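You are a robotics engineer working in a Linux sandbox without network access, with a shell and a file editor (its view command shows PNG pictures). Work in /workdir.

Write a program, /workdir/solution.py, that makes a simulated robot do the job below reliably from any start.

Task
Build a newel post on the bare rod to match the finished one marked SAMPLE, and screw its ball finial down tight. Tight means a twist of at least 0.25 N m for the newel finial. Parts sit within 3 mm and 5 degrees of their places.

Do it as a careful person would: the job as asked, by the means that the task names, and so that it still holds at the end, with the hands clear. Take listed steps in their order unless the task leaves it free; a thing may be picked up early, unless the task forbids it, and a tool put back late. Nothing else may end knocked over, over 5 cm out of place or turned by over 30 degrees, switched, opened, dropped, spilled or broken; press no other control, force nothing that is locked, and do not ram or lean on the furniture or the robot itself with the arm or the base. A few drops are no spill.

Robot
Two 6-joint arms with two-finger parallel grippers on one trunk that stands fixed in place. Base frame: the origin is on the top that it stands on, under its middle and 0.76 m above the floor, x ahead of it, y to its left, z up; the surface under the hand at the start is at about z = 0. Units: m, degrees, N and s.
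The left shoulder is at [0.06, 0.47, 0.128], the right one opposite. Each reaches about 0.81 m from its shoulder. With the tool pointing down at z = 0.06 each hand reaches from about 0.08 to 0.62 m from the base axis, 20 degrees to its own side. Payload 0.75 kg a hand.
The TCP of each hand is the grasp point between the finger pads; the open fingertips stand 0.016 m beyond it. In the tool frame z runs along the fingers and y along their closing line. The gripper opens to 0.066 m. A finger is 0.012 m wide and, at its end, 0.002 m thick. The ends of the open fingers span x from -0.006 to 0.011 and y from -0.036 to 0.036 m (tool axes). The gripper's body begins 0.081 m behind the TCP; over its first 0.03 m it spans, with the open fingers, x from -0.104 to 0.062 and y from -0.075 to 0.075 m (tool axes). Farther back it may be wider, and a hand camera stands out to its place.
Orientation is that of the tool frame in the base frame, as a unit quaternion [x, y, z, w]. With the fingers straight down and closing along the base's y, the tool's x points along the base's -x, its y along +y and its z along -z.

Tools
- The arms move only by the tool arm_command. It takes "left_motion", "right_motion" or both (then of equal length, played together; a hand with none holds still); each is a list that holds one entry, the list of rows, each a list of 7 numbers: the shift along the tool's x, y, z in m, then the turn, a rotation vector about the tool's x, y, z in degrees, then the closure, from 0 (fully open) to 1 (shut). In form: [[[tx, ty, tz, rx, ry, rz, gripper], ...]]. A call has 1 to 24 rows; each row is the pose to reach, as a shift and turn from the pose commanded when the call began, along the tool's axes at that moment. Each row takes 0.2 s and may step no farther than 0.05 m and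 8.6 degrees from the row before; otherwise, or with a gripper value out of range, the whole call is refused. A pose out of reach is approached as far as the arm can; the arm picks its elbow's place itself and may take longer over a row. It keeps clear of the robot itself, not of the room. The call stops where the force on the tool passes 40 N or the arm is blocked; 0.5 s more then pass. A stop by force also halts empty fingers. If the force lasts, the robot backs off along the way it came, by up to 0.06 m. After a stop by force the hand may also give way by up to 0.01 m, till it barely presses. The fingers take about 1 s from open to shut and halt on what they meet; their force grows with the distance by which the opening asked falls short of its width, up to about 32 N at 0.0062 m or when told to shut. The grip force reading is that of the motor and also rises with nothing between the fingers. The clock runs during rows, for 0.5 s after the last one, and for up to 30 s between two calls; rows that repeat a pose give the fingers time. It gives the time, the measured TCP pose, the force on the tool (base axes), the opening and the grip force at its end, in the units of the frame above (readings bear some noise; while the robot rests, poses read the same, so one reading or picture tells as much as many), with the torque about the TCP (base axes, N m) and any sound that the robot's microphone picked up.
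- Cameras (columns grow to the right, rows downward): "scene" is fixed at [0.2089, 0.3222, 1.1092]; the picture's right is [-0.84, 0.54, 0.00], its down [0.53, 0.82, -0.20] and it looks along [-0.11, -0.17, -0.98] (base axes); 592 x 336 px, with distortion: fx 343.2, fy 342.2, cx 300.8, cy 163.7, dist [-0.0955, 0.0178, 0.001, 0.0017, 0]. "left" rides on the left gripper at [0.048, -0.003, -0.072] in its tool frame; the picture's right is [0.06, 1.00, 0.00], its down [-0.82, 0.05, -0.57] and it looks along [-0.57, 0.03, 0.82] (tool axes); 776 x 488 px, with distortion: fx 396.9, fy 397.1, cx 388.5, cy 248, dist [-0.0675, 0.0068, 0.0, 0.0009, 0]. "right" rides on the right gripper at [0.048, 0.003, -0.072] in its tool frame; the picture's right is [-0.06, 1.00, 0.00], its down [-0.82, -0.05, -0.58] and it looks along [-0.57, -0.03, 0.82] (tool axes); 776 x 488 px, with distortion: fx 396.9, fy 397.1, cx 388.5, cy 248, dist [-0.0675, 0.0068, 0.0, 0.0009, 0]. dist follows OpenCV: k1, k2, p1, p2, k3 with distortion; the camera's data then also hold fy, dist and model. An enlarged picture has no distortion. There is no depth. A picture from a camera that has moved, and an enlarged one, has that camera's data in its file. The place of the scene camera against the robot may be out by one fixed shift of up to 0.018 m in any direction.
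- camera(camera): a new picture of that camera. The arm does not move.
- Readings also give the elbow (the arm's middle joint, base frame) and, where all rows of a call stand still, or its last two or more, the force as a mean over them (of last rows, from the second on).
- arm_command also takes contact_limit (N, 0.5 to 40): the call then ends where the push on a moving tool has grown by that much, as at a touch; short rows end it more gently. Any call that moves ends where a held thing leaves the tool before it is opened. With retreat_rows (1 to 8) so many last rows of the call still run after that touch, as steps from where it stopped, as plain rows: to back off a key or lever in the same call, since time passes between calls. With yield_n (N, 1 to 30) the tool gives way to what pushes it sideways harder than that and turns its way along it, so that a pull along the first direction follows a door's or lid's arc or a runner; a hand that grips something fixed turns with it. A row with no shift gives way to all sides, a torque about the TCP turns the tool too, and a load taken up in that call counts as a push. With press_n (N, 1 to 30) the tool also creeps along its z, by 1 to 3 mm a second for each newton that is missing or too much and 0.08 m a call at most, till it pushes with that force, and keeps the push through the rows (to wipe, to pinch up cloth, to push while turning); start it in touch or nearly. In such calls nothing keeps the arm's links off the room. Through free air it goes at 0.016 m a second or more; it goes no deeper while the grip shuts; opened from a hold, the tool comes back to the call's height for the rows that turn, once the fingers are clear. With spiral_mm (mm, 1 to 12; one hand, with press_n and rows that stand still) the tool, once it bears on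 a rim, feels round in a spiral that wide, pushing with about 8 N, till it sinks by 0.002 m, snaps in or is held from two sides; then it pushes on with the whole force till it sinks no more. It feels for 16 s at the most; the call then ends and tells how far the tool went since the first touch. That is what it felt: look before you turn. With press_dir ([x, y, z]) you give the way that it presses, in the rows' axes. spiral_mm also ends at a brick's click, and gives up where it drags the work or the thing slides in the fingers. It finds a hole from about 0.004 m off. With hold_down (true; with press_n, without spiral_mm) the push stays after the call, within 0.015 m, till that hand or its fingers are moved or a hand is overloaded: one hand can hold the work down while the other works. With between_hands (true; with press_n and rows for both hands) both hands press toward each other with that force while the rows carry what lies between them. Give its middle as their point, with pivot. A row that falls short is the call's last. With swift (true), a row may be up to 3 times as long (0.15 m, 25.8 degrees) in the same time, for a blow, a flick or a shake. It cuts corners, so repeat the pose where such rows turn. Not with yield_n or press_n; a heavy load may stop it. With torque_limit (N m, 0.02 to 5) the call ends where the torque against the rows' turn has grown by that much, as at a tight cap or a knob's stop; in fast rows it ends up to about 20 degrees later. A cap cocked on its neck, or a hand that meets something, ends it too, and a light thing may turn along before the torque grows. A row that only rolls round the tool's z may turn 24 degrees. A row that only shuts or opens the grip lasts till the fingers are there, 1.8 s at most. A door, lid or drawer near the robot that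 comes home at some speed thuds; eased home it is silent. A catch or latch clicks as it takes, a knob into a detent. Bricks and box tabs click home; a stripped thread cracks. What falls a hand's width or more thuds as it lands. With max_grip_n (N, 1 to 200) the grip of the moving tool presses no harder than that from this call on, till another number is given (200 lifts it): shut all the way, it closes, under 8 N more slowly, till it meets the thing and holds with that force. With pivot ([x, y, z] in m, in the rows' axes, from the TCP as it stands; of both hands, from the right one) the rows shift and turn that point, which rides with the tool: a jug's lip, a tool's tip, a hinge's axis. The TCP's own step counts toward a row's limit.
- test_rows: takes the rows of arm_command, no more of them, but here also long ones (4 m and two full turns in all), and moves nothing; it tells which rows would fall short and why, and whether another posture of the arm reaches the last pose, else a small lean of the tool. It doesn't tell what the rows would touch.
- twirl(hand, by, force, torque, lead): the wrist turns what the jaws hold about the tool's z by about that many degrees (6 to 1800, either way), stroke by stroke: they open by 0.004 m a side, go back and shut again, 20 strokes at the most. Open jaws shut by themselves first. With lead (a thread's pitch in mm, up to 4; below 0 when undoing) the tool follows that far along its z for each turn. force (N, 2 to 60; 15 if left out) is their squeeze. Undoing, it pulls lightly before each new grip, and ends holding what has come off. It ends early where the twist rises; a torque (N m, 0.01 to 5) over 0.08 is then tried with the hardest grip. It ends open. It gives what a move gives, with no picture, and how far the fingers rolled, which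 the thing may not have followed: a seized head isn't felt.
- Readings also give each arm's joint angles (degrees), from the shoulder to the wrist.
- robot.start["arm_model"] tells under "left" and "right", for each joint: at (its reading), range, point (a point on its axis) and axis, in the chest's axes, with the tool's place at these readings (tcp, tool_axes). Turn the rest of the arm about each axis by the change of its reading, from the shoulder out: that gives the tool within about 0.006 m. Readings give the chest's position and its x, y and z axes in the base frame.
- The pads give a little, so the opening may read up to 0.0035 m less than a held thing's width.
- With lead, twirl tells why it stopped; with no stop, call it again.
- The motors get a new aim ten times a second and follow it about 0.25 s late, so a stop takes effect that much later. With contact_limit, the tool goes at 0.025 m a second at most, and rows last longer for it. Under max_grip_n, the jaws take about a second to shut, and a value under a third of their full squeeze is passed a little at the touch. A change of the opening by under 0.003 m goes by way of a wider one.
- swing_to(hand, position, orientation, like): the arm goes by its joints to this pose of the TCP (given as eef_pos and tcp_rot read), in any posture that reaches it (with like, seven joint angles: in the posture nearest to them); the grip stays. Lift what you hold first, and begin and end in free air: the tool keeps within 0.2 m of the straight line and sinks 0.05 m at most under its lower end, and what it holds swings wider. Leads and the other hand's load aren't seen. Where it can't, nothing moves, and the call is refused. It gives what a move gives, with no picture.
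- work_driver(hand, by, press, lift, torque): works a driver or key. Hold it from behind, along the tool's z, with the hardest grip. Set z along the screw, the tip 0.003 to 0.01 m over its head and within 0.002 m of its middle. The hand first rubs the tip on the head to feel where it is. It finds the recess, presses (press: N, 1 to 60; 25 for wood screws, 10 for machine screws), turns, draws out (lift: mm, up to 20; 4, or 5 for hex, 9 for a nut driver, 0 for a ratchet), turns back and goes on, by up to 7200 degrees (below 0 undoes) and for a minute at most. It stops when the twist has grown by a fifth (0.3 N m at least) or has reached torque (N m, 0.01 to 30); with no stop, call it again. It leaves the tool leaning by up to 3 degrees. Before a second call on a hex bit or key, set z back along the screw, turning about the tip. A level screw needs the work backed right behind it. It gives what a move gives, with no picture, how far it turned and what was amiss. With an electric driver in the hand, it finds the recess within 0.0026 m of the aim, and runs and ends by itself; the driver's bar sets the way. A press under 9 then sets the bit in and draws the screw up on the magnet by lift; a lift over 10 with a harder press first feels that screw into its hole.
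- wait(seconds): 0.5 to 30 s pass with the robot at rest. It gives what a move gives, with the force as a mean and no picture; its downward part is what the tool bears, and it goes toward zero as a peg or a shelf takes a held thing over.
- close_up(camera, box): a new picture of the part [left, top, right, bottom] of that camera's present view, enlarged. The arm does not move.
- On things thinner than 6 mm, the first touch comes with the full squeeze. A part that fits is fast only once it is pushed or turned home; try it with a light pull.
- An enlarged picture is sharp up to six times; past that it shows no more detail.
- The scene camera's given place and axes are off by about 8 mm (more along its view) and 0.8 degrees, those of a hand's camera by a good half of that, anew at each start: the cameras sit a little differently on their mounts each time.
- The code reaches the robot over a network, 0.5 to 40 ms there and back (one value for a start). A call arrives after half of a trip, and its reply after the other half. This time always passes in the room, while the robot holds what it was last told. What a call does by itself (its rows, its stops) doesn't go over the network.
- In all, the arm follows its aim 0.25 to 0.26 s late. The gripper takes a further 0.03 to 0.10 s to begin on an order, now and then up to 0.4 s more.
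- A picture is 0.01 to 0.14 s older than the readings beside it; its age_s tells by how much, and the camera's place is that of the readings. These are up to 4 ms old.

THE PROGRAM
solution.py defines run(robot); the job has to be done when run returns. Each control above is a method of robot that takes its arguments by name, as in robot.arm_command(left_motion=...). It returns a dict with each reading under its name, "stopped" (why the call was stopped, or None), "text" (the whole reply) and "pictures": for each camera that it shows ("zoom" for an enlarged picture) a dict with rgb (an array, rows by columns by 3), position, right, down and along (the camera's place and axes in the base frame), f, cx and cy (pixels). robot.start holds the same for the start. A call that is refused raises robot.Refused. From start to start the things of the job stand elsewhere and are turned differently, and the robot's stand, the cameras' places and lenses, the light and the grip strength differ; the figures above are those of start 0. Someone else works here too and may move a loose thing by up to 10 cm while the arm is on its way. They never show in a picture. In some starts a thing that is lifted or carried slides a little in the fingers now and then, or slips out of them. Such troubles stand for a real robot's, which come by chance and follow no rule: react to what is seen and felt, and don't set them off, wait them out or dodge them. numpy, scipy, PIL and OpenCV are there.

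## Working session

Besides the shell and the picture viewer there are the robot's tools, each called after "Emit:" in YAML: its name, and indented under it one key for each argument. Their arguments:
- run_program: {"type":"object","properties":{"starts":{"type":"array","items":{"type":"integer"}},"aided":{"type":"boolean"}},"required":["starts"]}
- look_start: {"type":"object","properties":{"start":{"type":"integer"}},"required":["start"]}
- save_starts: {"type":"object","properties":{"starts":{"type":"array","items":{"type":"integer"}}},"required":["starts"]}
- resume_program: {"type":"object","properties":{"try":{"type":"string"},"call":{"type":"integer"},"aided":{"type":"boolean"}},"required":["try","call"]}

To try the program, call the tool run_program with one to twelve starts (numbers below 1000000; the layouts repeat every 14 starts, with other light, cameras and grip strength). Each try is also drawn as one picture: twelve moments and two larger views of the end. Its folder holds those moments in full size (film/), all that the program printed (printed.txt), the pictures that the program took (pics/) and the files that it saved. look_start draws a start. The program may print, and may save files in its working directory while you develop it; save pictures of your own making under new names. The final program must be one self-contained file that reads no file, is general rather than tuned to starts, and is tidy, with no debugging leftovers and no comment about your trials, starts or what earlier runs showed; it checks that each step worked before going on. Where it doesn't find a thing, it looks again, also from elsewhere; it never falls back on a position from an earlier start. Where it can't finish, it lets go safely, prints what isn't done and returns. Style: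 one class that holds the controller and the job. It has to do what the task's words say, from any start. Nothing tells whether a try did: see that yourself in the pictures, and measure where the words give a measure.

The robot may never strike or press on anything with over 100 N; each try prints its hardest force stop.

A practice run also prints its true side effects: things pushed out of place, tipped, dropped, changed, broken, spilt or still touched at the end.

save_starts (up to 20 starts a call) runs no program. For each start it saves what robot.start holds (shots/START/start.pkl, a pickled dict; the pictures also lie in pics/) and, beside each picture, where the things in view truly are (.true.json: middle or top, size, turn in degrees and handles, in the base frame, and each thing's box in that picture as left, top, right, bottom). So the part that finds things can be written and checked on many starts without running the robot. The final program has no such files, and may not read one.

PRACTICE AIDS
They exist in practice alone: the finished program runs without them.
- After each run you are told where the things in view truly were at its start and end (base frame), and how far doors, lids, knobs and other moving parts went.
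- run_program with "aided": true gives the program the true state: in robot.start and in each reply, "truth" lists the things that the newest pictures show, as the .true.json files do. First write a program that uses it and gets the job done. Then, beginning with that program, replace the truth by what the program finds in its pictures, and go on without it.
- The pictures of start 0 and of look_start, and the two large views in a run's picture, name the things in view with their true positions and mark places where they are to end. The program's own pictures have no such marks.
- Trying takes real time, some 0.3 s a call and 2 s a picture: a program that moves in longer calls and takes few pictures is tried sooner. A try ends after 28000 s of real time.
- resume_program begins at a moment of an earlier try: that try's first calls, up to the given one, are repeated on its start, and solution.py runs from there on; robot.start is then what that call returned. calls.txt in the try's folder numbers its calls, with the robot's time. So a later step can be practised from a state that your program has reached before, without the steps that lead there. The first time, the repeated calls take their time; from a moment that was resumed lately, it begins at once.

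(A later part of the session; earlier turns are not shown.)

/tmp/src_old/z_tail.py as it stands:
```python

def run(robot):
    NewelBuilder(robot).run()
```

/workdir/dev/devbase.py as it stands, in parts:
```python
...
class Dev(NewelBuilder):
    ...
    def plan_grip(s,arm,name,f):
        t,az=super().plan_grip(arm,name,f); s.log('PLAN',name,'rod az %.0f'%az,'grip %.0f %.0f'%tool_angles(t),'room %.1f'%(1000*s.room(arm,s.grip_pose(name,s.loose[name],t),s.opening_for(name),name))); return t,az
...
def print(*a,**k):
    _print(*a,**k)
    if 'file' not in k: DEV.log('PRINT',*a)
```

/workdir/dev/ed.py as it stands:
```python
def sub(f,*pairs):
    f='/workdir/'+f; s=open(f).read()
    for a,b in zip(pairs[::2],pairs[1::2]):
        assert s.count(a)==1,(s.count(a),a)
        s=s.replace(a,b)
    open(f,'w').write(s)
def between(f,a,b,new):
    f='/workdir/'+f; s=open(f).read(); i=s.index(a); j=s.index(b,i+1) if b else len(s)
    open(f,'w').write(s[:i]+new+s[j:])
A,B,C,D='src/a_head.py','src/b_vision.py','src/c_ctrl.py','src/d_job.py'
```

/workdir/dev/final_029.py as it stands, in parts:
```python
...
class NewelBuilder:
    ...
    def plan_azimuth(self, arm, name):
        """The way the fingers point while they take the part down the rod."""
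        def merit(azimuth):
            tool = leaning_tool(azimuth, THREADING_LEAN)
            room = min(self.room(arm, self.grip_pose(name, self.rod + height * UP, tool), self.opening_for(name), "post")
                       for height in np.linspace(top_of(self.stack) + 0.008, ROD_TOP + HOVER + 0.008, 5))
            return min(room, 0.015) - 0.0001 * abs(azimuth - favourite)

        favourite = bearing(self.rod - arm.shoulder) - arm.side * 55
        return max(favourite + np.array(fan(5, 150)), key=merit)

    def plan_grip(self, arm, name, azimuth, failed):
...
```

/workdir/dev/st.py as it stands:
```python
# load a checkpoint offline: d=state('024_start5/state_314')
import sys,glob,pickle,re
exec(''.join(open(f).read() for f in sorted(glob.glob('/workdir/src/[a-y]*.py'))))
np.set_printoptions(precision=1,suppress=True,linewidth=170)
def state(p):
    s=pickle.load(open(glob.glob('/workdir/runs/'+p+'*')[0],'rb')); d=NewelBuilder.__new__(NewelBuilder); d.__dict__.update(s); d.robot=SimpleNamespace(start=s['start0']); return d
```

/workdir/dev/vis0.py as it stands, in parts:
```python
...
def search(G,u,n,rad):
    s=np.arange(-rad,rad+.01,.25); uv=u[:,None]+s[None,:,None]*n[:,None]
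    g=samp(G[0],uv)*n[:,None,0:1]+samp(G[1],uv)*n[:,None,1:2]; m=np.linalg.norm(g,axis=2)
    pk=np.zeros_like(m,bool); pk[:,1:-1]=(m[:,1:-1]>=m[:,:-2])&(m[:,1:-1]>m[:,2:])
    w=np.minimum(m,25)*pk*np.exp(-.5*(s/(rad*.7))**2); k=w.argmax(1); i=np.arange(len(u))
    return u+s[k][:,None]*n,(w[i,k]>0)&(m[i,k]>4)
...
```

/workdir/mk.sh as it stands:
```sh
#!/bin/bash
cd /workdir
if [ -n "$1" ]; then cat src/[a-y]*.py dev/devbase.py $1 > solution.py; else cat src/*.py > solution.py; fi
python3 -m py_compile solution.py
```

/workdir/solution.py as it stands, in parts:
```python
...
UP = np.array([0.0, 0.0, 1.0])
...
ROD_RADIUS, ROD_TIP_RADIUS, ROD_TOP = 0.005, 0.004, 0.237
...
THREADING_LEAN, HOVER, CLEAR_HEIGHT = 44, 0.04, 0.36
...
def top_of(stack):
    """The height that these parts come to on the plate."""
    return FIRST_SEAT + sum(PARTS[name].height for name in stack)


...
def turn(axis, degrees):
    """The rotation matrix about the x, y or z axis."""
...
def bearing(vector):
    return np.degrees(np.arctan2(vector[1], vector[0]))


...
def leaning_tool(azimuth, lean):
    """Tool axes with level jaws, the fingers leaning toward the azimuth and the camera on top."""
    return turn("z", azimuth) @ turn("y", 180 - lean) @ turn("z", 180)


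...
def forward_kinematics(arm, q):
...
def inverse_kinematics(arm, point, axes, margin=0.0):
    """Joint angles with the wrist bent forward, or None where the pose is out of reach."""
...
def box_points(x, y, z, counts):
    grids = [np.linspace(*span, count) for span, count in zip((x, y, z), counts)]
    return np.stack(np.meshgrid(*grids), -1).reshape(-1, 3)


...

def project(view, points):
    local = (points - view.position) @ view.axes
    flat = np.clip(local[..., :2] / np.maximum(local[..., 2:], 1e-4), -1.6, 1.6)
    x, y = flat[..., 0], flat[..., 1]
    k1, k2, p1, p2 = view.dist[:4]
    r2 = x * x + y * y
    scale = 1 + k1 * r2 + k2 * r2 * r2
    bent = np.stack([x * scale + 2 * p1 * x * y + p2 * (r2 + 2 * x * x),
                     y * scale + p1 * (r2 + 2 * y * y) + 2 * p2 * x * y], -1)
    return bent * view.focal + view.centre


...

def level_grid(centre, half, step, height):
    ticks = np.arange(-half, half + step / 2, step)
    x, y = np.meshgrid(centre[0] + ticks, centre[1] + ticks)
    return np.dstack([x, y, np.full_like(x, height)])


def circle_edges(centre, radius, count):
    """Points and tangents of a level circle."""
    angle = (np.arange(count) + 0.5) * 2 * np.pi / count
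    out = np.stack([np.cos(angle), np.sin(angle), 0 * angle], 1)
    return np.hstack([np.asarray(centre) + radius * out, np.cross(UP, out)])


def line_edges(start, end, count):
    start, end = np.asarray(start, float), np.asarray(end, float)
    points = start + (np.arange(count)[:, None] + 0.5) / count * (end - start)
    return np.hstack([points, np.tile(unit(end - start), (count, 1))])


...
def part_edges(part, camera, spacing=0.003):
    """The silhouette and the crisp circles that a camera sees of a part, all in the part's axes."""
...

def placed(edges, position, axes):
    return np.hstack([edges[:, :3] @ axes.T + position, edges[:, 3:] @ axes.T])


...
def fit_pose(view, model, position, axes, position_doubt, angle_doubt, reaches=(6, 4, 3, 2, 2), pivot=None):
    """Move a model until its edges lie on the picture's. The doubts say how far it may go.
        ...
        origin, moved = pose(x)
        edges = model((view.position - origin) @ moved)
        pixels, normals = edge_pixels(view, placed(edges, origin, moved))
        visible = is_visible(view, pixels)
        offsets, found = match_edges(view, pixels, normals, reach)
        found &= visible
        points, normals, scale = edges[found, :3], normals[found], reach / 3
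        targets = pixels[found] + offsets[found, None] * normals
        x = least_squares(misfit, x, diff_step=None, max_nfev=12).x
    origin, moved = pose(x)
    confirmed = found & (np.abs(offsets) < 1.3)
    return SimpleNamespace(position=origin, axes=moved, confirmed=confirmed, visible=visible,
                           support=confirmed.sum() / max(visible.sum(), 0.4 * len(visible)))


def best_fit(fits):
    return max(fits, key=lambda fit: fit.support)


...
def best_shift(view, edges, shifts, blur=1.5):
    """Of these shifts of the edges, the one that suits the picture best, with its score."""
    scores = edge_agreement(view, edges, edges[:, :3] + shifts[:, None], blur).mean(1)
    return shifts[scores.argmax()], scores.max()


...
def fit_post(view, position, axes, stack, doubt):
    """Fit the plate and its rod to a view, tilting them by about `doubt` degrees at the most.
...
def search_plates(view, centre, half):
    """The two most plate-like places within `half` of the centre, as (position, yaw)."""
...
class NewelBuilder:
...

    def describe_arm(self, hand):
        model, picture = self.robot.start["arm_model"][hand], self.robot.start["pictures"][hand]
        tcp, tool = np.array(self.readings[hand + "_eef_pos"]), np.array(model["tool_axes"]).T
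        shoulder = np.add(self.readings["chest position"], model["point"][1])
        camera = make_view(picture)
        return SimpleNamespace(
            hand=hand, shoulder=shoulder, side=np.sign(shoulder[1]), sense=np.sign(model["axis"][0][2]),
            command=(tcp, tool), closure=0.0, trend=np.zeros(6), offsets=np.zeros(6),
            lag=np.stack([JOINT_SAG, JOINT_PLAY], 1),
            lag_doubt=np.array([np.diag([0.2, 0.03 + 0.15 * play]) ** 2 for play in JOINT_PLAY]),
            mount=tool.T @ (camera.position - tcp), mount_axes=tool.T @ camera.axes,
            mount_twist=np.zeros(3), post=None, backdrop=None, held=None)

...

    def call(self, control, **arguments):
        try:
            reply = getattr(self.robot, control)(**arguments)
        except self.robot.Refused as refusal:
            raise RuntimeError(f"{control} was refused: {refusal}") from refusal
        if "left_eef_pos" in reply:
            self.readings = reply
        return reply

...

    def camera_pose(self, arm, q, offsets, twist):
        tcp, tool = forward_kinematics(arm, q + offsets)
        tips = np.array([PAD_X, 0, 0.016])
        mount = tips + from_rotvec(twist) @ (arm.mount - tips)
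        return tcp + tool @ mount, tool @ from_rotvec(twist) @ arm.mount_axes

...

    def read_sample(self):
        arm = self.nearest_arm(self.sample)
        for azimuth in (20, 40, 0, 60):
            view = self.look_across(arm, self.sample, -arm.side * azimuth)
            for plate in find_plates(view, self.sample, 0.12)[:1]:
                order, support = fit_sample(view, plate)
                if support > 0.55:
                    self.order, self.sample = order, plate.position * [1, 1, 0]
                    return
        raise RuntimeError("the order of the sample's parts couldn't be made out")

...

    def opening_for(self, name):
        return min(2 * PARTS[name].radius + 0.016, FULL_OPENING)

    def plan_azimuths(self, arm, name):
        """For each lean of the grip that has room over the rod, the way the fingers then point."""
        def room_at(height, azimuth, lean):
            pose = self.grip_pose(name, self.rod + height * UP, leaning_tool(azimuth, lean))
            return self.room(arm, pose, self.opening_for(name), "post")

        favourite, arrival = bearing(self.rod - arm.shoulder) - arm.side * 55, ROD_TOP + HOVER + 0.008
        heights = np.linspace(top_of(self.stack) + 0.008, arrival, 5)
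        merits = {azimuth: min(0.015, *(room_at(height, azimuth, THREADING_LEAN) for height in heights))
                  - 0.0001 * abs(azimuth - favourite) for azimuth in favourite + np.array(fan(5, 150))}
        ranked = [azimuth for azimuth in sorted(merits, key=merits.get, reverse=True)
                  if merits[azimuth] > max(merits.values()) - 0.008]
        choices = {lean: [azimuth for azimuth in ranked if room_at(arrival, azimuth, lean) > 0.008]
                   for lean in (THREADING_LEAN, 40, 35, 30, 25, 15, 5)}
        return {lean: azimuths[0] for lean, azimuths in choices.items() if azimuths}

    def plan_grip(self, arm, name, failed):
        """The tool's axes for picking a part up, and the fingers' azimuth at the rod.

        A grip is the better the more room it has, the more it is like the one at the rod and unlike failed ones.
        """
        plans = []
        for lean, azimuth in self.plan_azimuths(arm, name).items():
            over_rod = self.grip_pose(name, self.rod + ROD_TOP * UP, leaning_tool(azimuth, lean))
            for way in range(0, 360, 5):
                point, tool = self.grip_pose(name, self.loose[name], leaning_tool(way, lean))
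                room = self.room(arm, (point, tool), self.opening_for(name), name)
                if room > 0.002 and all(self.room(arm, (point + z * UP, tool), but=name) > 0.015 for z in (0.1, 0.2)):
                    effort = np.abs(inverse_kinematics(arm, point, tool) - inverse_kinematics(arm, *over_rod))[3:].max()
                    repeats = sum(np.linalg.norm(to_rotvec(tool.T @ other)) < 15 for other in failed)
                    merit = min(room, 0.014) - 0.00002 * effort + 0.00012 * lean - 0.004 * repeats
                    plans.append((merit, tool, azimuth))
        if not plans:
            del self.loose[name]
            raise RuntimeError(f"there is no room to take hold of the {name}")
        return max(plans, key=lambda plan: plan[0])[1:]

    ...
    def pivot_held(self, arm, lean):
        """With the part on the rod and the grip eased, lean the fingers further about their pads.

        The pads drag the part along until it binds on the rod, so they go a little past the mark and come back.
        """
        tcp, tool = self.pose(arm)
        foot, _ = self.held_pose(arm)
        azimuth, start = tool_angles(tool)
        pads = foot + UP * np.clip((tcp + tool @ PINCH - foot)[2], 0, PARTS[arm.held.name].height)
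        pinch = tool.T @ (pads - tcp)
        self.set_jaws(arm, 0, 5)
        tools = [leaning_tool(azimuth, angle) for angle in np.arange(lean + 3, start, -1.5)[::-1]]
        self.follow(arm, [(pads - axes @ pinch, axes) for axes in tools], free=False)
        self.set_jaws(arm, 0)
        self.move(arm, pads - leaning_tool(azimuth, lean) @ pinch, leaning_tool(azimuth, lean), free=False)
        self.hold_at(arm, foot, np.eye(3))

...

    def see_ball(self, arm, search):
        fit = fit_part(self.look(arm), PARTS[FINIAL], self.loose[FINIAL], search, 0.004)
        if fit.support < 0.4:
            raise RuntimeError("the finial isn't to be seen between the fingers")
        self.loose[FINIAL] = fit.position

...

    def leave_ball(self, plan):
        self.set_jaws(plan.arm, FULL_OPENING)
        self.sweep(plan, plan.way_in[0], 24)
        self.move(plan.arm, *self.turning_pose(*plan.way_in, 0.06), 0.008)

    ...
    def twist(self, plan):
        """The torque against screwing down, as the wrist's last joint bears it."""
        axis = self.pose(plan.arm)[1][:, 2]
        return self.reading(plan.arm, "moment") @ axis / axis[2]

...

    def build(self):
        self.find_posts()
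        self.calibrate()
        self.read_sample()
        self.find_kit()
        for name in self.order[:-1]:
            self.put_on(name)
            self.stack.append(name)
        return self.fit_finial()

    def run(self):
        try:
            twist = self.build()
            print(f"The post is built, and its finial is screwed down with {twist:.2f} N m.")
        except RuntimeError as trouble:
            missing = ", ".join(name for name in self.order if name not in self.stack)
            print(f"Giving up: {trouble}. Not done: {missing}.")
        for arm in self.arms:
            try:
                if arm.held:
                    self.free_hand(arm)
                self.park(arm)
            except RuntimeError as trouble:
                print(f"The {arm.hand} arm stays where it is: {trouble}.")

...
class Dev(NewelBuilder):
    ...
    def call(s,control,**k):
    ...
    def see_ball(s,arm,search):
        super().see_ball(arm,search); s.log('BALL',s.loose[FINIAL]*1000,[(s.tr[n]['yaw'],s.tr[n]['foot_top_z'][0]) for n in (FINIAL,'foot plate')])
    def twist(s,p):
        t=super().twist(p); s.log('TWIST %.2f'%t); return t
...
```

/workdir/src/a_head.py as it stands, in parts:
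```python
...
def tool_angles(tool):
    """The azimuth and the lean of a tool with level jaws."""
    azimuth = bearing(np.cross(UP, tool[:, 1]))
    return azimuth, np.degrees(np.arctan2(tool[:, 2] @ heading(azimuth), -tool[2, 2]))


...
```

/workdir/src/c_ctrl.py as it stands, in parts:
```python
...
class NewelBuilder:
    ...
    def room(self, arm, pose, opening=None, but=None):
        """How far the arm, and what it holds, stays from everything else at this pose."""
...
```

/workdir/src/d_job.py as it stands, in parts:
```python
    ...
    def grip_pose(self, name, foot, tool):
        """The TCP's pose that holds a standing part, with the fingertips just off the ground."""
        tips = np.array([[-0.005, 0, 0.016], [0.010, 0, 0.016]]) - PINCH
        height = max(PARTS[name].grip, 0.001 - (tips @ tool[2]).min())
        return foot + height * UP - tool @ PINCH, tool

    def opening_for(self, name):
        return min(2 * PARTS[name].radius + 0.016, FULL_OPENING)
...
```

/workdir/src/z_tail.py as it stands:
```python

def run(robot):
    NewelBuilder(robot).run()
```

```bash
cd /workdir; for f in $(grep -l "slipped out" runs/0[23]*/dev.log); do n=$(grep "PRINT.*slipped out" $f | awk '{print $1}'); for k in $n; do echo "$(echo $f | cut -d/ -f2) $(grep "^$k PRINT" $f | head -1| sed 's/.*Setback: the //; s/ slipped.*//') | $(awk -v k=$k '$1==k && / t [0-9]/' $f | sed 's/ F .*stopped in/ stop/; s/(.*//' | cut -c1-90) | $(awk -v k=$k '$1>=k && $1<=k+8 && /MOVED/' $f | tail -1 | cut -c1-100)"; done; done
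```

```text
024_start3 foot cover | 46 pick>rise l t 94.4 p [ 89.1 128.1 169.6] az -0 lean 34.6 stop row 9  | 
024_start3 tube | 144 pick>rise l t 259.0 p [148.4 305.2 189.3] az -144 lean 43.4 stop row 7  | 
027_start4 tube | 146 pick>rise l t 252.7 p [149.6 313.9 192.2] az -129 lean 44.2 F [1.9, -1.0, -8.7] Mz 0.1 | 
027_start8 collar | 206 bring_over_rod>travel l t 360.0 p [ 44.4 211.7 232.9] az 84 lean 12.2 stop row 17  | 207 MOVED collar [-0.076, 0.198, 0.009] -> [-0.075, 0.197, 0.008] tilt 0 yaw -75.0
028_start11 neck ring | 278 pick>rise l t 407.5 p [ 34.2 160.4 195.4] az -131 lean 40.0 stop row 9  | 
028_start14 neck ring | 291 pick>rise l t 416.2 p [ 18.7 167.8 158.8] az -135 lean 41.3 stop row 9  | 
028_start18 urn | 201 pick>rise l t 318.6 p [160.6 229.  175.4] az -116 lean 44.8 stop row 7  | 
028_start18 bead | 268 pick>rise l t 401.1 p [ 81.4 234.2 150.4] az -140 lean 43.7 stop row 8  | 
028_start21 finial | 330 pick>rise l t 462.9 p [184.3 127.5 199.7] az -111 lean 44.0 stop row 8  | 
028_start8 collar | 148 pick>rise l t 254.5 p [ 11.5 274.2 151.9] az 19 lean 39.1 stop row 9  | 
028_start8 urn | 221 pick>rise l t 359.0 p [149.7 204.8 195.7] az -109 lean 44.9 stop row 7  | 
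030_start101 foot cover | 50 pick>rise l t 110.3 p [ 88.4 124.8 188.6] az 20 lean 29.9 stop row 9  | 
030_start101 foot cover | 83 pick>rise l t 157.7 p [ 93.8 124.5 189.6] az 89 lean 30.5 stop row 9  | 
030_start105 finial | 323 pick>rise l t 463.4 p [184.8 126.5 196.8] az -110 lean 44.9 stop row 7  | 
031_start202 urn | 198 pick>rise l t 322.7 p [150.7 210.8 155.5] az -110 lean 44.3 stop row 8  | 
031_start202 urn | 235 pick>rise l t 375.2 p [154.7 287.9 165.8] az -130 lean 43.5 stop row 7  | 
031_start202 urn | 257 pick>rise l t 406.9 p [148.3 294.  195. ] az -130 lean 43.6 stop row 7  | 
031_start206 urn | 208 pick>rise l t 330.5 p [165.3 223.4 198. ] az -110 lean 44.0 stop row 7  | 
031_start206 bead | 274 pick>rise l t 414.8 p [ 88.7 236.4 185.5] az -139 lean 43.4 stop row 8  | 
031_start207 tube | 104 pick>rise l t 199.8 p [179.  283.  183.7] az -119 lean 43.8 stop row 7  | 
031_start207 urn | 228 pick>rise l t 368.4 p [176.2 198.7 176.5] az -100 lean 44.5 stop row 7  | 
032_start210 tube | 104 pick>rise l t 190.5 p [166.5 289.4 149.1] az -125 lean 43.6 stop row 8  | 
032_start217 urn | 214 pick>rise l t 350.6 p [174.2 210.8 169.5] az -105 lean 44.8 stop row 7  | 
```

```bash
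cd /workdir && grep -n "^198 \|^199 \|^200 \|^201 " runs/031_start202/dev.log | cut -c1-420 | head; echo; for f in $(grep -l "slipped out" runs/03*/dev.log runs/028*/dev.log); do grep -E "MOVED (urn|tube|bead|finial|collar|neck ring|foot cover) .*0\.0[0-9]*\] tilt" $f | grep -v "tilt 0" | sed "s|^|$(echo $f | cut -d/ -f2) |" | cut -c1-120| head -3; done | head -20; grep -l -i "thud" runs/0[23]*/dev.log | wc -l; grep -h -i -o "sound[^|]*\|[^|]*thud[^|]*" runs/0[23]*/dev.log | sort | uniq -c | sort -rn | head
```

```text
223:198 pick>rise l t 322.7 p [150.7 210.8 155.5] az -110 lean 44.3 F [0.6, -0.3, 4.9] Mz -0.15 w 0.1 22.5  stopped in row 8 (left hand): the held thing left the tool; the commanded pose is now the measured one
224:198 PRINT Setback: the urn slipped out of the fingers.
225:199 free_hand>set_jaws l t 324.9 p [151.7 211.1 152.5] az -110 lean 44.3 F [-0.2, 0.3, 3.1] Mz 0.09 w 65.6 0.0 {'max_grip_n': 200} 
226:200 free_hand>rise l t 326.7 p [150.1 211.9 267.1] az -110 lean 44.6 F [-0.6, -2.1, -7.9] Mz 0.14 w 65.6 0.1  
227:201 survey>survey>travel l t 328.1 p [170.4 226.3 285.5] az -106 lean 39.6 F [-5.2, 2.9, -8.9] Mz 0.09 w 65.6 0.0  

031_start202 517 MOVED foot cover [0.149, -0.024, 0.021] -> [0.15, -0.026, 0.026] tilt 4 yaw 130.0
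031_start202 517 MOVED tube [0.149, -0.024, 0.059] -> [0.15, -0.029, 0.065] tilt 4 yaw -97.0
6
      1 83 pick>rise l t 157.7 p [ 93.8 124.5 189.6] az 89 lean 30.5 F [0.7, -0.5, 0.9] Mz -0.01 w 0.0 21.2  heard: thud 
      1 69 free_hand>set_jaws l t 145.6 p [161.3 -17.2 161.6] az -129 lean 45.7 F [-4.0, 1.8, 2.3] Mz 0.3 w 65.9 0.1 {'max_grip_n': 200} heard: thud
      1 330 pick>rise l t 462.9 p [184.3 127.5 199.7] az -111 lean 44.0 F [0.5, -0.5, 0.0] Mz -0.15 w 0.0 16.5  heard: thud 
      1 303 free_hand l t 447.0 p [171.2   9.4 271.9] az -135 lean 39.1 F [-2.1, 0.9, -7.6] Mz 0.18 w 59.8 0.0  heard: thud
      1 302 free_hand>set_jaws l t 444.9 p [144.4 -18.  224.7] az -135 lean 39.3 F [0.9, -1.8, 3.7] Mz -0.01 w 59.8 0.1 {'max_grip_n': 200} heard: thud, thud
      1 290 free_hand>set_jaws l t 486.3 p [160.2 -20.  201.7] az -134 lean 45.1 F [1.6, -1.4, 4.5] Mz -0.21 w 65.9 0.1 {'max_grip_n': 200} heard: thud 
      1 278 pick>rise l t 407.5 p [ 34.2 160.4 195.4] az -131 lean 40.0 F [-2.4, -1.5, 0.0] Mz 0.23 w 0.0 24.0  heard: thud 
      1 206 bring_over_rod>travel l t 360.0 p [ 44.4 211.7 232.9] az 84 lean 12.2 F [0.3, -3.6, 4.0] Mz 0.03 w 0.0 8.9  heard: thud 
```

```bash
cd /workdir && for f in runs/028*/dev.log runs/03*/dev.log; do awk -v run=$(echo $f | cut -d/ -f2) '/=====/{part=$3} part=="urn" && /pick>(approach>)?set_jaws/{line=$0; getline nxt; while (nxt !~ /pick>rise/ && (getline nxt)>0); s=(nxt ~ /left the tool/)?"SLIP":"ok"; match(line,/p \[[^]]*\]/); p=substr(line,RSTART,RLENGTH); match(line,/w [0-9.]+ [0-9.]+/); w=substr(line,RSTART,RLENGTH); match(nxt,/w [0-9.]+ [0-9.]+/); print run,p,w,"->",substr(nxt,RSTART,RLENGTH),s}' $f; done | awk '{print}' | sed 's/start//; s/p \[ *[-0-9.]* *[-0-9.]* */z /; s/\]//' | column -c 200
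```

```text
bash: column: command not found
```

```bash
cd /workdir && python3 - <<'EOF'
import glob,re
out=[]
for f in sorted(glob.glob('runs/028*/dev.log')+glob.glob('runs/03*/dev.log')):
    L=open(f).read().split('\n'); part=None
    for i,l in enumerate(L):
        if '=====' in l: part=l.split('===== ')[1].split(' real')[0]
        if part=='urn' and 'pick>set_jaws' in l:
            n=next((x for x in L[i+1:i+6] if 'pick>rise' in x),'')
            g=lambda x:re.search(r'w ([\d.]+) ([\d.]+)',x).groups() if x else ''
            z=re.search(r'p \[([^]]*)\]',l).group(1).split()[2]
            out.append('%s z%s w%s F%s %s'%(f.split('/')[1].replace('_start','/'),z,*g(l),'SLIP' if 'left the tool' in n else g(n)[0] if n else '-'))
for i in range(0,len(out),4): print(' | '.join(out[i:i+4]))
EOF
```

```text
028/11 z56.6 w55.9 F33.0 55.9 | 028/12 z57.2 w56.6 F23.7 56.6 | 028/14 z55.4 w56.4 F28.5 56.4 | 028/15 z58.9 w56.3 F32.8 56.3
028/18 z55.6 w56.0 F32.5 SLIP | 028/18 z54.8 w55.8 F33.1 55.8 | 028/19 z57.1 w56.6 F31.5 56.6 | 028/2 z58.8 w56.4 F27.6 56.4
028/21 z55.6 w56.4 F20.7 56.4 | 028/25 z56.2 w56.2 F22.2 56.2 | 028/26 z57.6 w56.7 F24.9 56.7 | 028/7 z56.1 w56.0 F33.2 56.0
028/8 z55.3 w56.4 F28.8 SLIP | 028/8 z58. w55.7 F29.1 55.7 | 030/101 z56. w56.0 F27.6 56.0 | 030/103 z53.6 w56.5 F32.0 56.5
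030/105 z55.8 w56.3 F33.2 56.3 | 030/109 z55.6 w55.8 F33.2 55.8 | 031/0 z58.3 w56.0 F31.6 56.0 | 031/109 z55.6 w56.0 F32.9 56.0
031/110 z56.4 w56.3 F29.9 56.3 | 031/201 z57.2 w56.5 F33.3 56.0 | 031/202 z54.6 w56.4 F33.1 SLIP | 031/202 z55.3 w56.2 F33.2 SLIP
031/202 z57.4 w56.0 F32.7 SLIP | 031/202 z57.4 w56.5 F32.7 56.5 | 031/203 z58.6 w56.3 F32.7 56.3 | 031/204 z57.4 w56.9 F24.0 56.9
031/205 z55.3 w55.8 F33.4 55.8 | 031/206 z57.6 w56.6 F32.5 SLIP | 031/206 z56.8 w56.6 F32.1 56.3 | 031/207 z56.8 w56.0 F32.3 SLIP
031/207 z57.3 w55.7 F32.3 55.7 | 031/208 z56.3 w56.9 F33.0 56.9 | 031/25 z53.4 w56.2 F22.8 56.2 | 032/202 z54.8 w56.3 F32.8 56.3
032/203 z59.9 w56.3 F33.1 56.3 | 032/204 z60.2 w56.4 F24.1 56.4 | 032/209 z53.6 w56.6 F33.1 56.6 | 032/210 z56.1 w55.9 F32.4 55.9
032/211 z54.7 w56.5 F28.9 56.5 | 032/212 z56.3 w56.4 F33.0 56.4 | 032/213 z57.5 w56.3 F32.5 55.9 | 032/214 z55. w56.4 F24.0 56.4
032/215 z54.1 w56.6 F24.2 56.6 | 032/216 z54. w56.8 F33.0 56.8 | 032/217 z57. w56.2 F32.4 SLIP | 032/217 z58.3 w55.8 F32.8 55.8
```

```bash
cd /workdir && cat src/*.py > /tmp/full.py && python3 - <<'EOF'
import ast,re,collections
src=open('/tmp/full.py').read(); t=ast.parse(src)
names=collections.Counter(re.findall(r'[A-Za-z_]\w*',src))
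defs=[n.name for n in ast.walk(t) if isinstance(n,(ast.FunctionDef,ast.ClassDef))]
for n in t.body:
    if isinstance(n,ast.Assign): defs+=[x.id for tg in n.targets for x in ast.walk(tg) if isinstance(x,ast.Name)]
    if isinstance(n,(ast.Import,ast.ImportFrom)): defs+=[(a.asname or a.name) for a in n.names]
print('unused',[d for d in defs if names[d]<2])
for f in ast.walk(t):
    if isinstance(f,ast.FunctionDef):
        loads={x.id for x in ast.walk(f) if isinstance(x,ast.Name) and isinstance(x.ctx,ast.Load)}
        st={x.id for x in ast.walk(f) if isinstance(x,ast.Name) and isinstance(x.ctx,ast.Store)}|{a.arg for a in f.args.args}
        u=st-loads-{'_','self'}
        if u: print('unused local',f.name,u)
attrs=collections.Counter((x.attr,type(x.ctx).__name__) for x in ast.walk(t) if isinstance(x,ast.Attribute))
print('stored only',[a for (a,c) in attrs if c=='Store' and not attrs[(a,'Load')]])
print('no doc',[f.name for f in ast.walk(t) if isinstance(f,ast.FunctionDef) and not ast.get_docstring(f)])
for i,l in enumerate(src.split('\n')):
    if len(l)>120: print(i+1,len(l),l.strip())
EOF
```

```text
unused ['__init__']
stored only []
no doc ['from_rotvec', 'to_rotvec', 'unit', 'level_distance', 'heading', 'bearing', 'forward_kinematics', 'box_points', 'project', 'is_visible', 'level_grid', 'line_edges', 'plate_edges', 'finger_edges', 'placed', 'best_fit', 'is_post', 'is_plate', 'run', 'doubled_slope', 'pose', 'misfit', 'shifted', 'plate_model', 'matched', 'merit', 'top', '__init__', 'describe_arm', 'other', 'nearest_arm', 'call', 'reading', 'move', 'park', 'camera_pose', 'look', 'look_closely', 'read_sample', 'opening_for', 'held_pose', 'see_ball', 'leave_ball', 'build', 'run', 'misfit', 'unsure', 'poses', 'room_at', 'over_tip']
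405 123 edges = [circle_edges(height * UP, radius, int(max(6.3 * radius, least) / spacing)) for radius, height in part.circles]
416 121 edges.append(line_edges(radius * flank + height * UP, (radius + run[0]) * flank + (height + run[1]) * UP,
522 121 shift, score = best_shift(view, edges, box_points((-half, half), (-half, half), (0, 0), (count, count, 1)), blur)
532 137 fits = [fit_pose(view, lambda camera: part_edges(part, camera), start, np.eye(3), (0.003, 0.003, 0.002), (0.3, 0.3, 0.01), (3, 2, 2))
631 122 fits = (fit_post(view, position, turn("z", yaw), stack, doubt) for position, yaw in search_plates(view, centre, half))
1012 121 path = [forward_kinematics(arm, q) for q in start + t * (goal - start) + 4 * t * (1 - t) * [*bulge, 0, 0, 0]]
1452 121 arm.post.tip = arm.post.tip - forward @ np.linalg.solve(seen @ forward, seen @ (fit.position - expected - swing))
```

```bash
cd /workdir && cat dev/t_mc.py; python3 - <<'EOF'
import glob,re
import numpy as np
for f in sorted(glob.glob('runs/02[78]*/dev.log')+glob.glob('runs/03*/dev.log')):
    tr={}
    for l in open(f):
        m=re.match(r'(\d+) MOVED ([a-z ]+) \[(.*)\] -> \[(.*)\] tilt (\d+)',l)
        if m:
            a,b=eval(m[3]),eval(m[4])
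            if (a[2]<.05 and b[2]<.05 and np.hypot(a[0]-.14,a[1]+.02)>.06) or m[2]=='foot plate': tr.setdefault(m[2],[]).append((int(m[1]),a,b))
    for n,v in tr.items():
        a,b=np.array(v[0][1]),np.array(v[-1][2])
        if np.linalg.norm(a-b)>.02 and np.hypot(b[0]-a[0],b[1]-a[1])<.12: print(f.split('/')[1],n,v[0][0],(a*1000).astype(int),((b-a)*1000).astype(int))
EOF
```

```text
exec(open('/workdir/dev/st.py').read())
from multiprocessing import Pool
import collections
def one(seed):
    rng=np.random.default_rng(seed)
    d=state('027_start%d/state_*foot_cover'%rng.choice([1,9,10,20,2,11,12,13])); T=d.tr
    names=list(PARTS); k=rng.integers(7); d.stack=names[:k]; name=names[k]
    base={n:np.r_[T[n]['centre'][:2],BOARD_TOP] for n in names}; c=np.mean(list(base.values()),0)
    d.loose={n:base[n] for n in names[k:]}; d.rod=np.r_[T['foot plate']['centre'][:2],0]
    m=name if rng.random()<.5 else rng.choice(names[k:]+['plate','plate'])
    for _ in range(100):
        s=heading(rng.uniform(0,360))*rng.uniform(.02,.1)
        if m=='plate':
            p=d.rod+s
            if np.hypot(*p[:2])>.09 and p[1]+.07<c[1]-.115: d.rod=p; break
        else:
            p=base[m]+s
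            if abs(p[0]-c[0])<.1 and abs(p[1]-c[1])<.1 and all(level_distance(p,q)>PARTS[m].radius+PARTS[n].radius+.003 for n,q in d.loose.items() if n!=m): d.loose[m]=p; break
    arm=d.arms[0]; arm.closure=0
    az=d.plan_azimuth(arm,name)
    r=min(d.room(arm,d.grip_pose(name,d.rod+h*UP,leaning_tool(az,44)),d.opening_for(name),'post') for h in np.linspace(top_of(d.stack)+.008,ROD_TOP+.03,5))
    try:
        t=d.plan_grip(arm,name,az,[]); return name,m,round(tool_angles(t)[1]),1000*d.room(arm,d.grip_pose(name,d.loose[name],t),d.opening_for(name),name),r*1000,d.rod*1000,d.loose.get(m)
    except RuntimeError as e: return name,m,None,-99,r*1000,d.rod*1000,d.loose.get(m)
with Pool(2) as P: R=P.map(one,range(400))
print(collections.Counter(r[2] for r in R))
for r in R:
    if r[3]<7 or r[4]<6: print(r[:3],'%.0f rod %.0f'%r[3:5],r[5],r[6] is not None and r[6]*1000)
027_start1 neck ring 264 [ 15 165  23] [ -9 -57   0]
027_start11 bead 176 [ 83 207  38] [-68   2   0]
027_start12 tube 132 [152 286  43] [-72  -1   0]
027_start7 foot plate 10 [156 -25 118] [-54 -18   0]
027_start8 foot cover 40 [ 77 119  26] [-26 -13   0]
028_start15 finial 44 [170 115  45] [-23  20   0]
028_start25 foot plate 10 [143 -31 118] [-84 -30   0]
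030_start103 collar 145 [ 30 285  23] [-13 -26   0]
030_start110 foot plate 10 [136 -19 118] [-74  -9   0]
031_start110 tube 109 [152 286  43] [-66   9   0]
031_start201 foot plate 10 [156 -11 118] [-49   4   0]
031_start202 urn 211 [155 197  45] [-5 83  0]
031_start204 urn 196 [146 195  45] [-23  34   0]
031_start208 urn 189 [155 201  45] [-57 -76   0]
032_start204 foot plate 10 [133 -30 118] [-50 -68   0]
032_start211 bead 228 [ 78 220  38] [ 31 -90   0]
032_start213 urn 42 [147 216  45] [-12 -27   0]
032_start215 foot plate 10 [156 -11 118] [-59 -31   0]
032_start217 collar 137 [ 34 282  23] [-10 -28   0]
```

```bash
cd /workdir && python3 - <<'EOF'
s=open('dev/t_mc.py').read()
i=s.index("    arm=d.arms[0]")
s=s[:i]+'''    arm=d.arms[0]; arm.closure=0
    try:
        t,az=d.plan_grip(arm,name,[]); return name,m,round(tool_angles(t)[1]),1000*d.room(arm,d.grip_pose(name,d.loose[name],t),d.opening_for(name),name),(d.loose[m]*1000 if m in d.loose else d.rod*1000)
    except RuntimeError as e: return name,m,None,-99,(d.loose[m]*1000 if m in d.loose else d.rod*1000)
with Pool(2) as P: R=P.map(one,range(500))
print(collections.Counter(r[2] for r in R))
for r in R:
    if r[3]<6: print(r[:3],'%.0f'%r[3],r[4])
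'''
open('dev/t_mc.py','w').write(s)
EOF
time python3 dev/t_mc.py
```

```text
Counter({44: 296, 40: 150, 35: 20, 15: 17, 25: 9, 30: 8})
('collar', 'collar', 44) 6 [ 14.4 221.9  15. ]
('foot cover', 'foot cover', 44) 5 [116.1 162.2  15. ]
real	5m50.348s
user	11m3.710s
sys	0m0.981s
```

```bash
cd /workdir && cat > /tmp/e.py <<'EOF'
exec(open('/workdir/dev/ed.py').read())
sub(B,'''    edges = [circle_edges(height * UP, radius, int(max(6.3 * radius, least) / spacing)) for radius, height in part.circles]
''','''    edges = [circle_edges(height * UP, radius, int(max(6.3 * radius, least) / spacing))
             for radius, height in part.circles]
''','''                edges.append(line_edges(radius * flank + height * UP, (radius + run[0]) * flank + (height + run[1]) * UP,
                                        round(np.hypot(*run) / spacing)))
''','''                start = radius * flank + height * UP
                edges.append(line_edges(start, start + run[0] * flank + run[1] * UP, round(np.hypot(*run) / spacing)))
''','''        shift, score = best_shift(view, edges, box_points((-half, half), (-half, half), (0, 0), (count, count, 1)), blur)
''','''        shifts = box_points((-half, half), (-half, half), (0, 0), (count, count, 1))
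        shift, score = best_shift(view, edges, shifts, blur)
''','''    fits = [fit_pose(view, lambda camera: part_edges(part, camera), start, np.eye(3), (0.003, 0.003, 0.002), (0.3, 0.3, 0.01), (3, 2, 2))
            for _, start in sorted(guesses, key=lambda guess: -guess[0])[:3]]
    return best_fit(fits)
''','''    return best_fit(fit_pose(view, lambda camera: part_edges(part, camera), start, np.eye(3),
                             (0.003, 0.003, 0.002), (0.3, 0.3, 0.01), (3, 2, 2))
                    for _, start in sorted(guesses, key=lambda guess: -guess[0])[:3])
''','''    fits = (fit_post(view, position, turn("z", yaw), stack, doubt) for position, yaw in search_plates(view, centre, half))
''','''    fits = (fit_post(view, position, turn("z", yaw), stack, doubt)
            for position, yaw in search_plates(view, centre, half))
''','''        x = least_squares(misfit, x, diff_step=None, max_nfev=12).x
''','''        x = least_squares(misfit, x, max_nfev=12).x
''','''def placed(edges, position, axes):
''','''def placed(edges, position, axes):
    """Edges, as rows of a point and a tangent, taken from a thing's own axes to its place."""
''','''def level_grid(centre, half, step, height):
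''','''def level_grid(centre, half, step, height):
    """A square of points round the centre, at this height."""
''','''def project(view, points):
''','''def project(view, points):
    """The pixels at which a view shows these points."""
''')
sub(C,'''            path = [forward_kinematics(arm, q) for q in start + t * (goal - start) + 4 * t * (1 - t) * [*bulge, 0, 0, 0]]
''','''            arc = start + t * (goal - start) + 4 * t * (1 - t) * [*bulge, 0, 0, 0]
            path = [forward_kinematics(arm, q) for q in arc]
''','''    def describe_arm(self, hand):
''','''    def describe_arm(self, hand):
        """An arm's build, its last command, what is learnt of its errors, and what it has seen and holds."""
''','''    def call(self, control, **arguments):
''','''    def call(self, control, **arguments):
        """Use one of the robot's controls, and keep the readings that it gives."""
''','''    def camera_pose(self, arm, q, offsets, twist):
''','''    def camera_pose(self, arm, q, offsets, twist):
        """Where a hand's camera is, if the joints are out by these offsets and its mount by this twist."""
''')
sub(D,'''        arm.post.tip = arm.post.tip - forward @ np.linalg.solve(seen @ forward, seen @ (fit.position - expected - swing))
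''','''        error = forward @ np.linalg.solve(seen @ forward, seen @ (fit.position - expected - swing))
        arm.post.tip = arm.post.tip - error
''','''        favourite, arrival = bearing(self.rod - arm.shoulder) - arm.side * 55, ROD_TOP + HOVER + 0.008
        heights = np.linspace(top_of(self.stack) + 0.008, arrival, 5)
''','''        favourite = bearing(self.rod - arm.shoulder) - arm.side * 55
        heights = np.linspace(top_of(self.stack), ROD_TOP + HOVER, 5)
''','''            pose = self.grip_pose(name, self.rod + height * UP, leaning_tool(azimuth, lean))
            return self.room(arm, pose, self.opening_for(name), "post")
''','''            return self.room(arm, self.pose_over_rod(name, height, azimuth, lean), self.opening_for(name), "post")
''','''if room_at(arrival, azimuth, lean) > 0.008]''','''if room_at(heights[-1], azimuth, lean) > 0.008]''',
'''            over_rod = self.grip_pose(name, self.rod + ROD_TOP * UP, leaning_tool(azimuth, lean))
''','''            over_rod = inverse_kinematics(arm, *self.pose_over_rod(name, ROD_TOP + HOVER, azimuth, lean))
''','''np.abs(inverse_kinematics(arm, point, tool) - inverse_kinematics(arm, *over_rod))[3:].max()''','''np.abs(inverse_kinematics(arm, point, tool) - over_rod)[3:].max()''',
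'''    def opening_for(self, name):
''','''    def pose_over_rod(self, name, height, azimuth, lean):
        """About the TCP's pose that holds a part at this height on the rod."""
        return self.grip_pose(name, self.rod + (height + 0.008) * UP, leaning_tool(azimuth, lean))

    def opening_for(self, name):
''','''        tools = [leaning_tool(azimuth, angle) for angle in np.arange(lean + 3, start, -1.5)[::-1]]
''','''        angles = np.linspace(start, lean + 3, int(abs(lean + 3 - start) / 1.5) + 2)[1:]
        tools = [leaning_tool(azimuth, angle) for angle in angles]
''','''    def read_sample(self):
''','''    def read_sample(self):
        """Look at the sample from the side for the order of its parts."""
''','''    def see_ball(self, arm, search):
''','''    def see_ball(self, arm, search):
        """Measure with the hand's own camera where the finial is."""
''','''    def leave_ball(self, plan):
''','''    def leave_ball(self, plan):
        """Let go of the ball, and go back the way the hand came."""
''','''    def build(self):
''','''    def build(self):
        """Do the job, and give the twist that the finial took."""
''','''    def run(self):
''','''    def run(self):
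        """Build the post, tell how it went, and take the hands clear."""
''')
import re
for f in (A,B,C,D,'src/z_tail.py'):
    s=open(f).read().strip('\n')+'\n'
    s={A:s+'\n\n',B:s+'\n\n',C:s+'\n',D:s+'\n\n'}.get(f,s)
    open(f,'w').write(s)
EOF
python3 /tmp/e.py && ./mk.sh && awk 'length>120{print FILENAME": "FNR}' solution.py; grep -n -B3 -A1 "^# -----\|^def run" solution.py | head -60; grep -c "" solution.py; python3 - <<'EOF'
import re
s=open('/workdir/solution.py').read()
print(len(re.findall(r'\n\n\n\n',s)), len(re.findall(r'[ \t]+\n',s)))
EOF
```

```text
128-    return turned_part(np.vstack(outlines), [], 0.0)
129-
130-
131:# ---------------------------------------------------------------- geometry
132-
--
270-    return (*foot[:2], part.radius, foot[2] + part.height, part.radius if name == FINIAL else 0.0)
271-
272-
273:# ---------------------------------------------------------------- vision
274-
--
814-                    0.001, 0.7, (5, 4, 3), middle)
815-
816-
817:# ---------------------------------------------------------------- the controller and the job
818-
--
1826-                print(f"The {arm.hand} arm stays where it is: {trouble}.")
1827-
1828-
1829:def run(robot):
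1830-    NewelBuilder(robot).run()
1830
0 0
```

```bash
cd /workdir && cat dev/ends.py; sed -n 70,86p src/c_ctrl.py
```

```text
# ends.py RUNPREFIX: last zoom picture and last film frame of each run
import sys,glob,cv2,numpy as np
ims=[]
for d in sorted(glob.glob('/workdir/runs/'+sys.argv[1]+'*')):
    z=sorted(glob.glob(d+'/pics/*zoom*.png'),key=lambda f:int(f.split('/')[-1].split('_')[0]))
    a=cv2.resize(cv2.imread(z[-1]),(200,200)) if z else np.zeros((200,200,3),np.uint8)
    f=cv2.imread(sorted(glob.glob(d+'/film/*'))[-1])
    b=cv2.resize(f[20:320,240:540],(200,200),interpolation=cv2.INTER_AREA)
    im=np.hstack([a,b]); cv2.putText(im,d.split('start')[-1],(3,16),0,.6,(0,255,255),2); ims.append(im)
while len(ims)%3: ims.append(ims[0]*0)
cv2.imwrite('/workdir/v.png',np.vstack([np.hstack(ims[i:i+3]) for i in range(0,len(ims),3)]))

    def aim(self, arm, q, point, axes):
        """The joint readings of a pose, and the command that gets there from q against friction."""
        goal = inverse_kinematics(arm, point, axes)
        if goal is None:
            raise RuntimeError(f"the {arm.hand} arm can't reach {np.round(point, 3)}")
        goal = goal - arm.offsets
        arm.trend = np.where(np.abs(goal - q) > 0.03, np.sign(goal - q), arm.trend)
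        return goal, goal + arm.lag[:, 0] + arm.trend * arm.lag[:, 1]

    def learn_lag(self, arm, before):
        """Update each joint's sag and play from the move just made, as a Kalman filter does."""
        q, commanded = self.joints(arm), inverse_kinematics(arm, *arm.command)
        if commanded is None or np.abs(commanded - q).max() > 12:
            return
        for joint, (lag, doubt) in enumerate(zip(arm.lag, arm.lag_doubt)):
            share = np.array([1.0, arm.trend[joint]])
```

```bash
cd /workdir && cp solution.py dev/final_033.py
```

```text
(no output)
```

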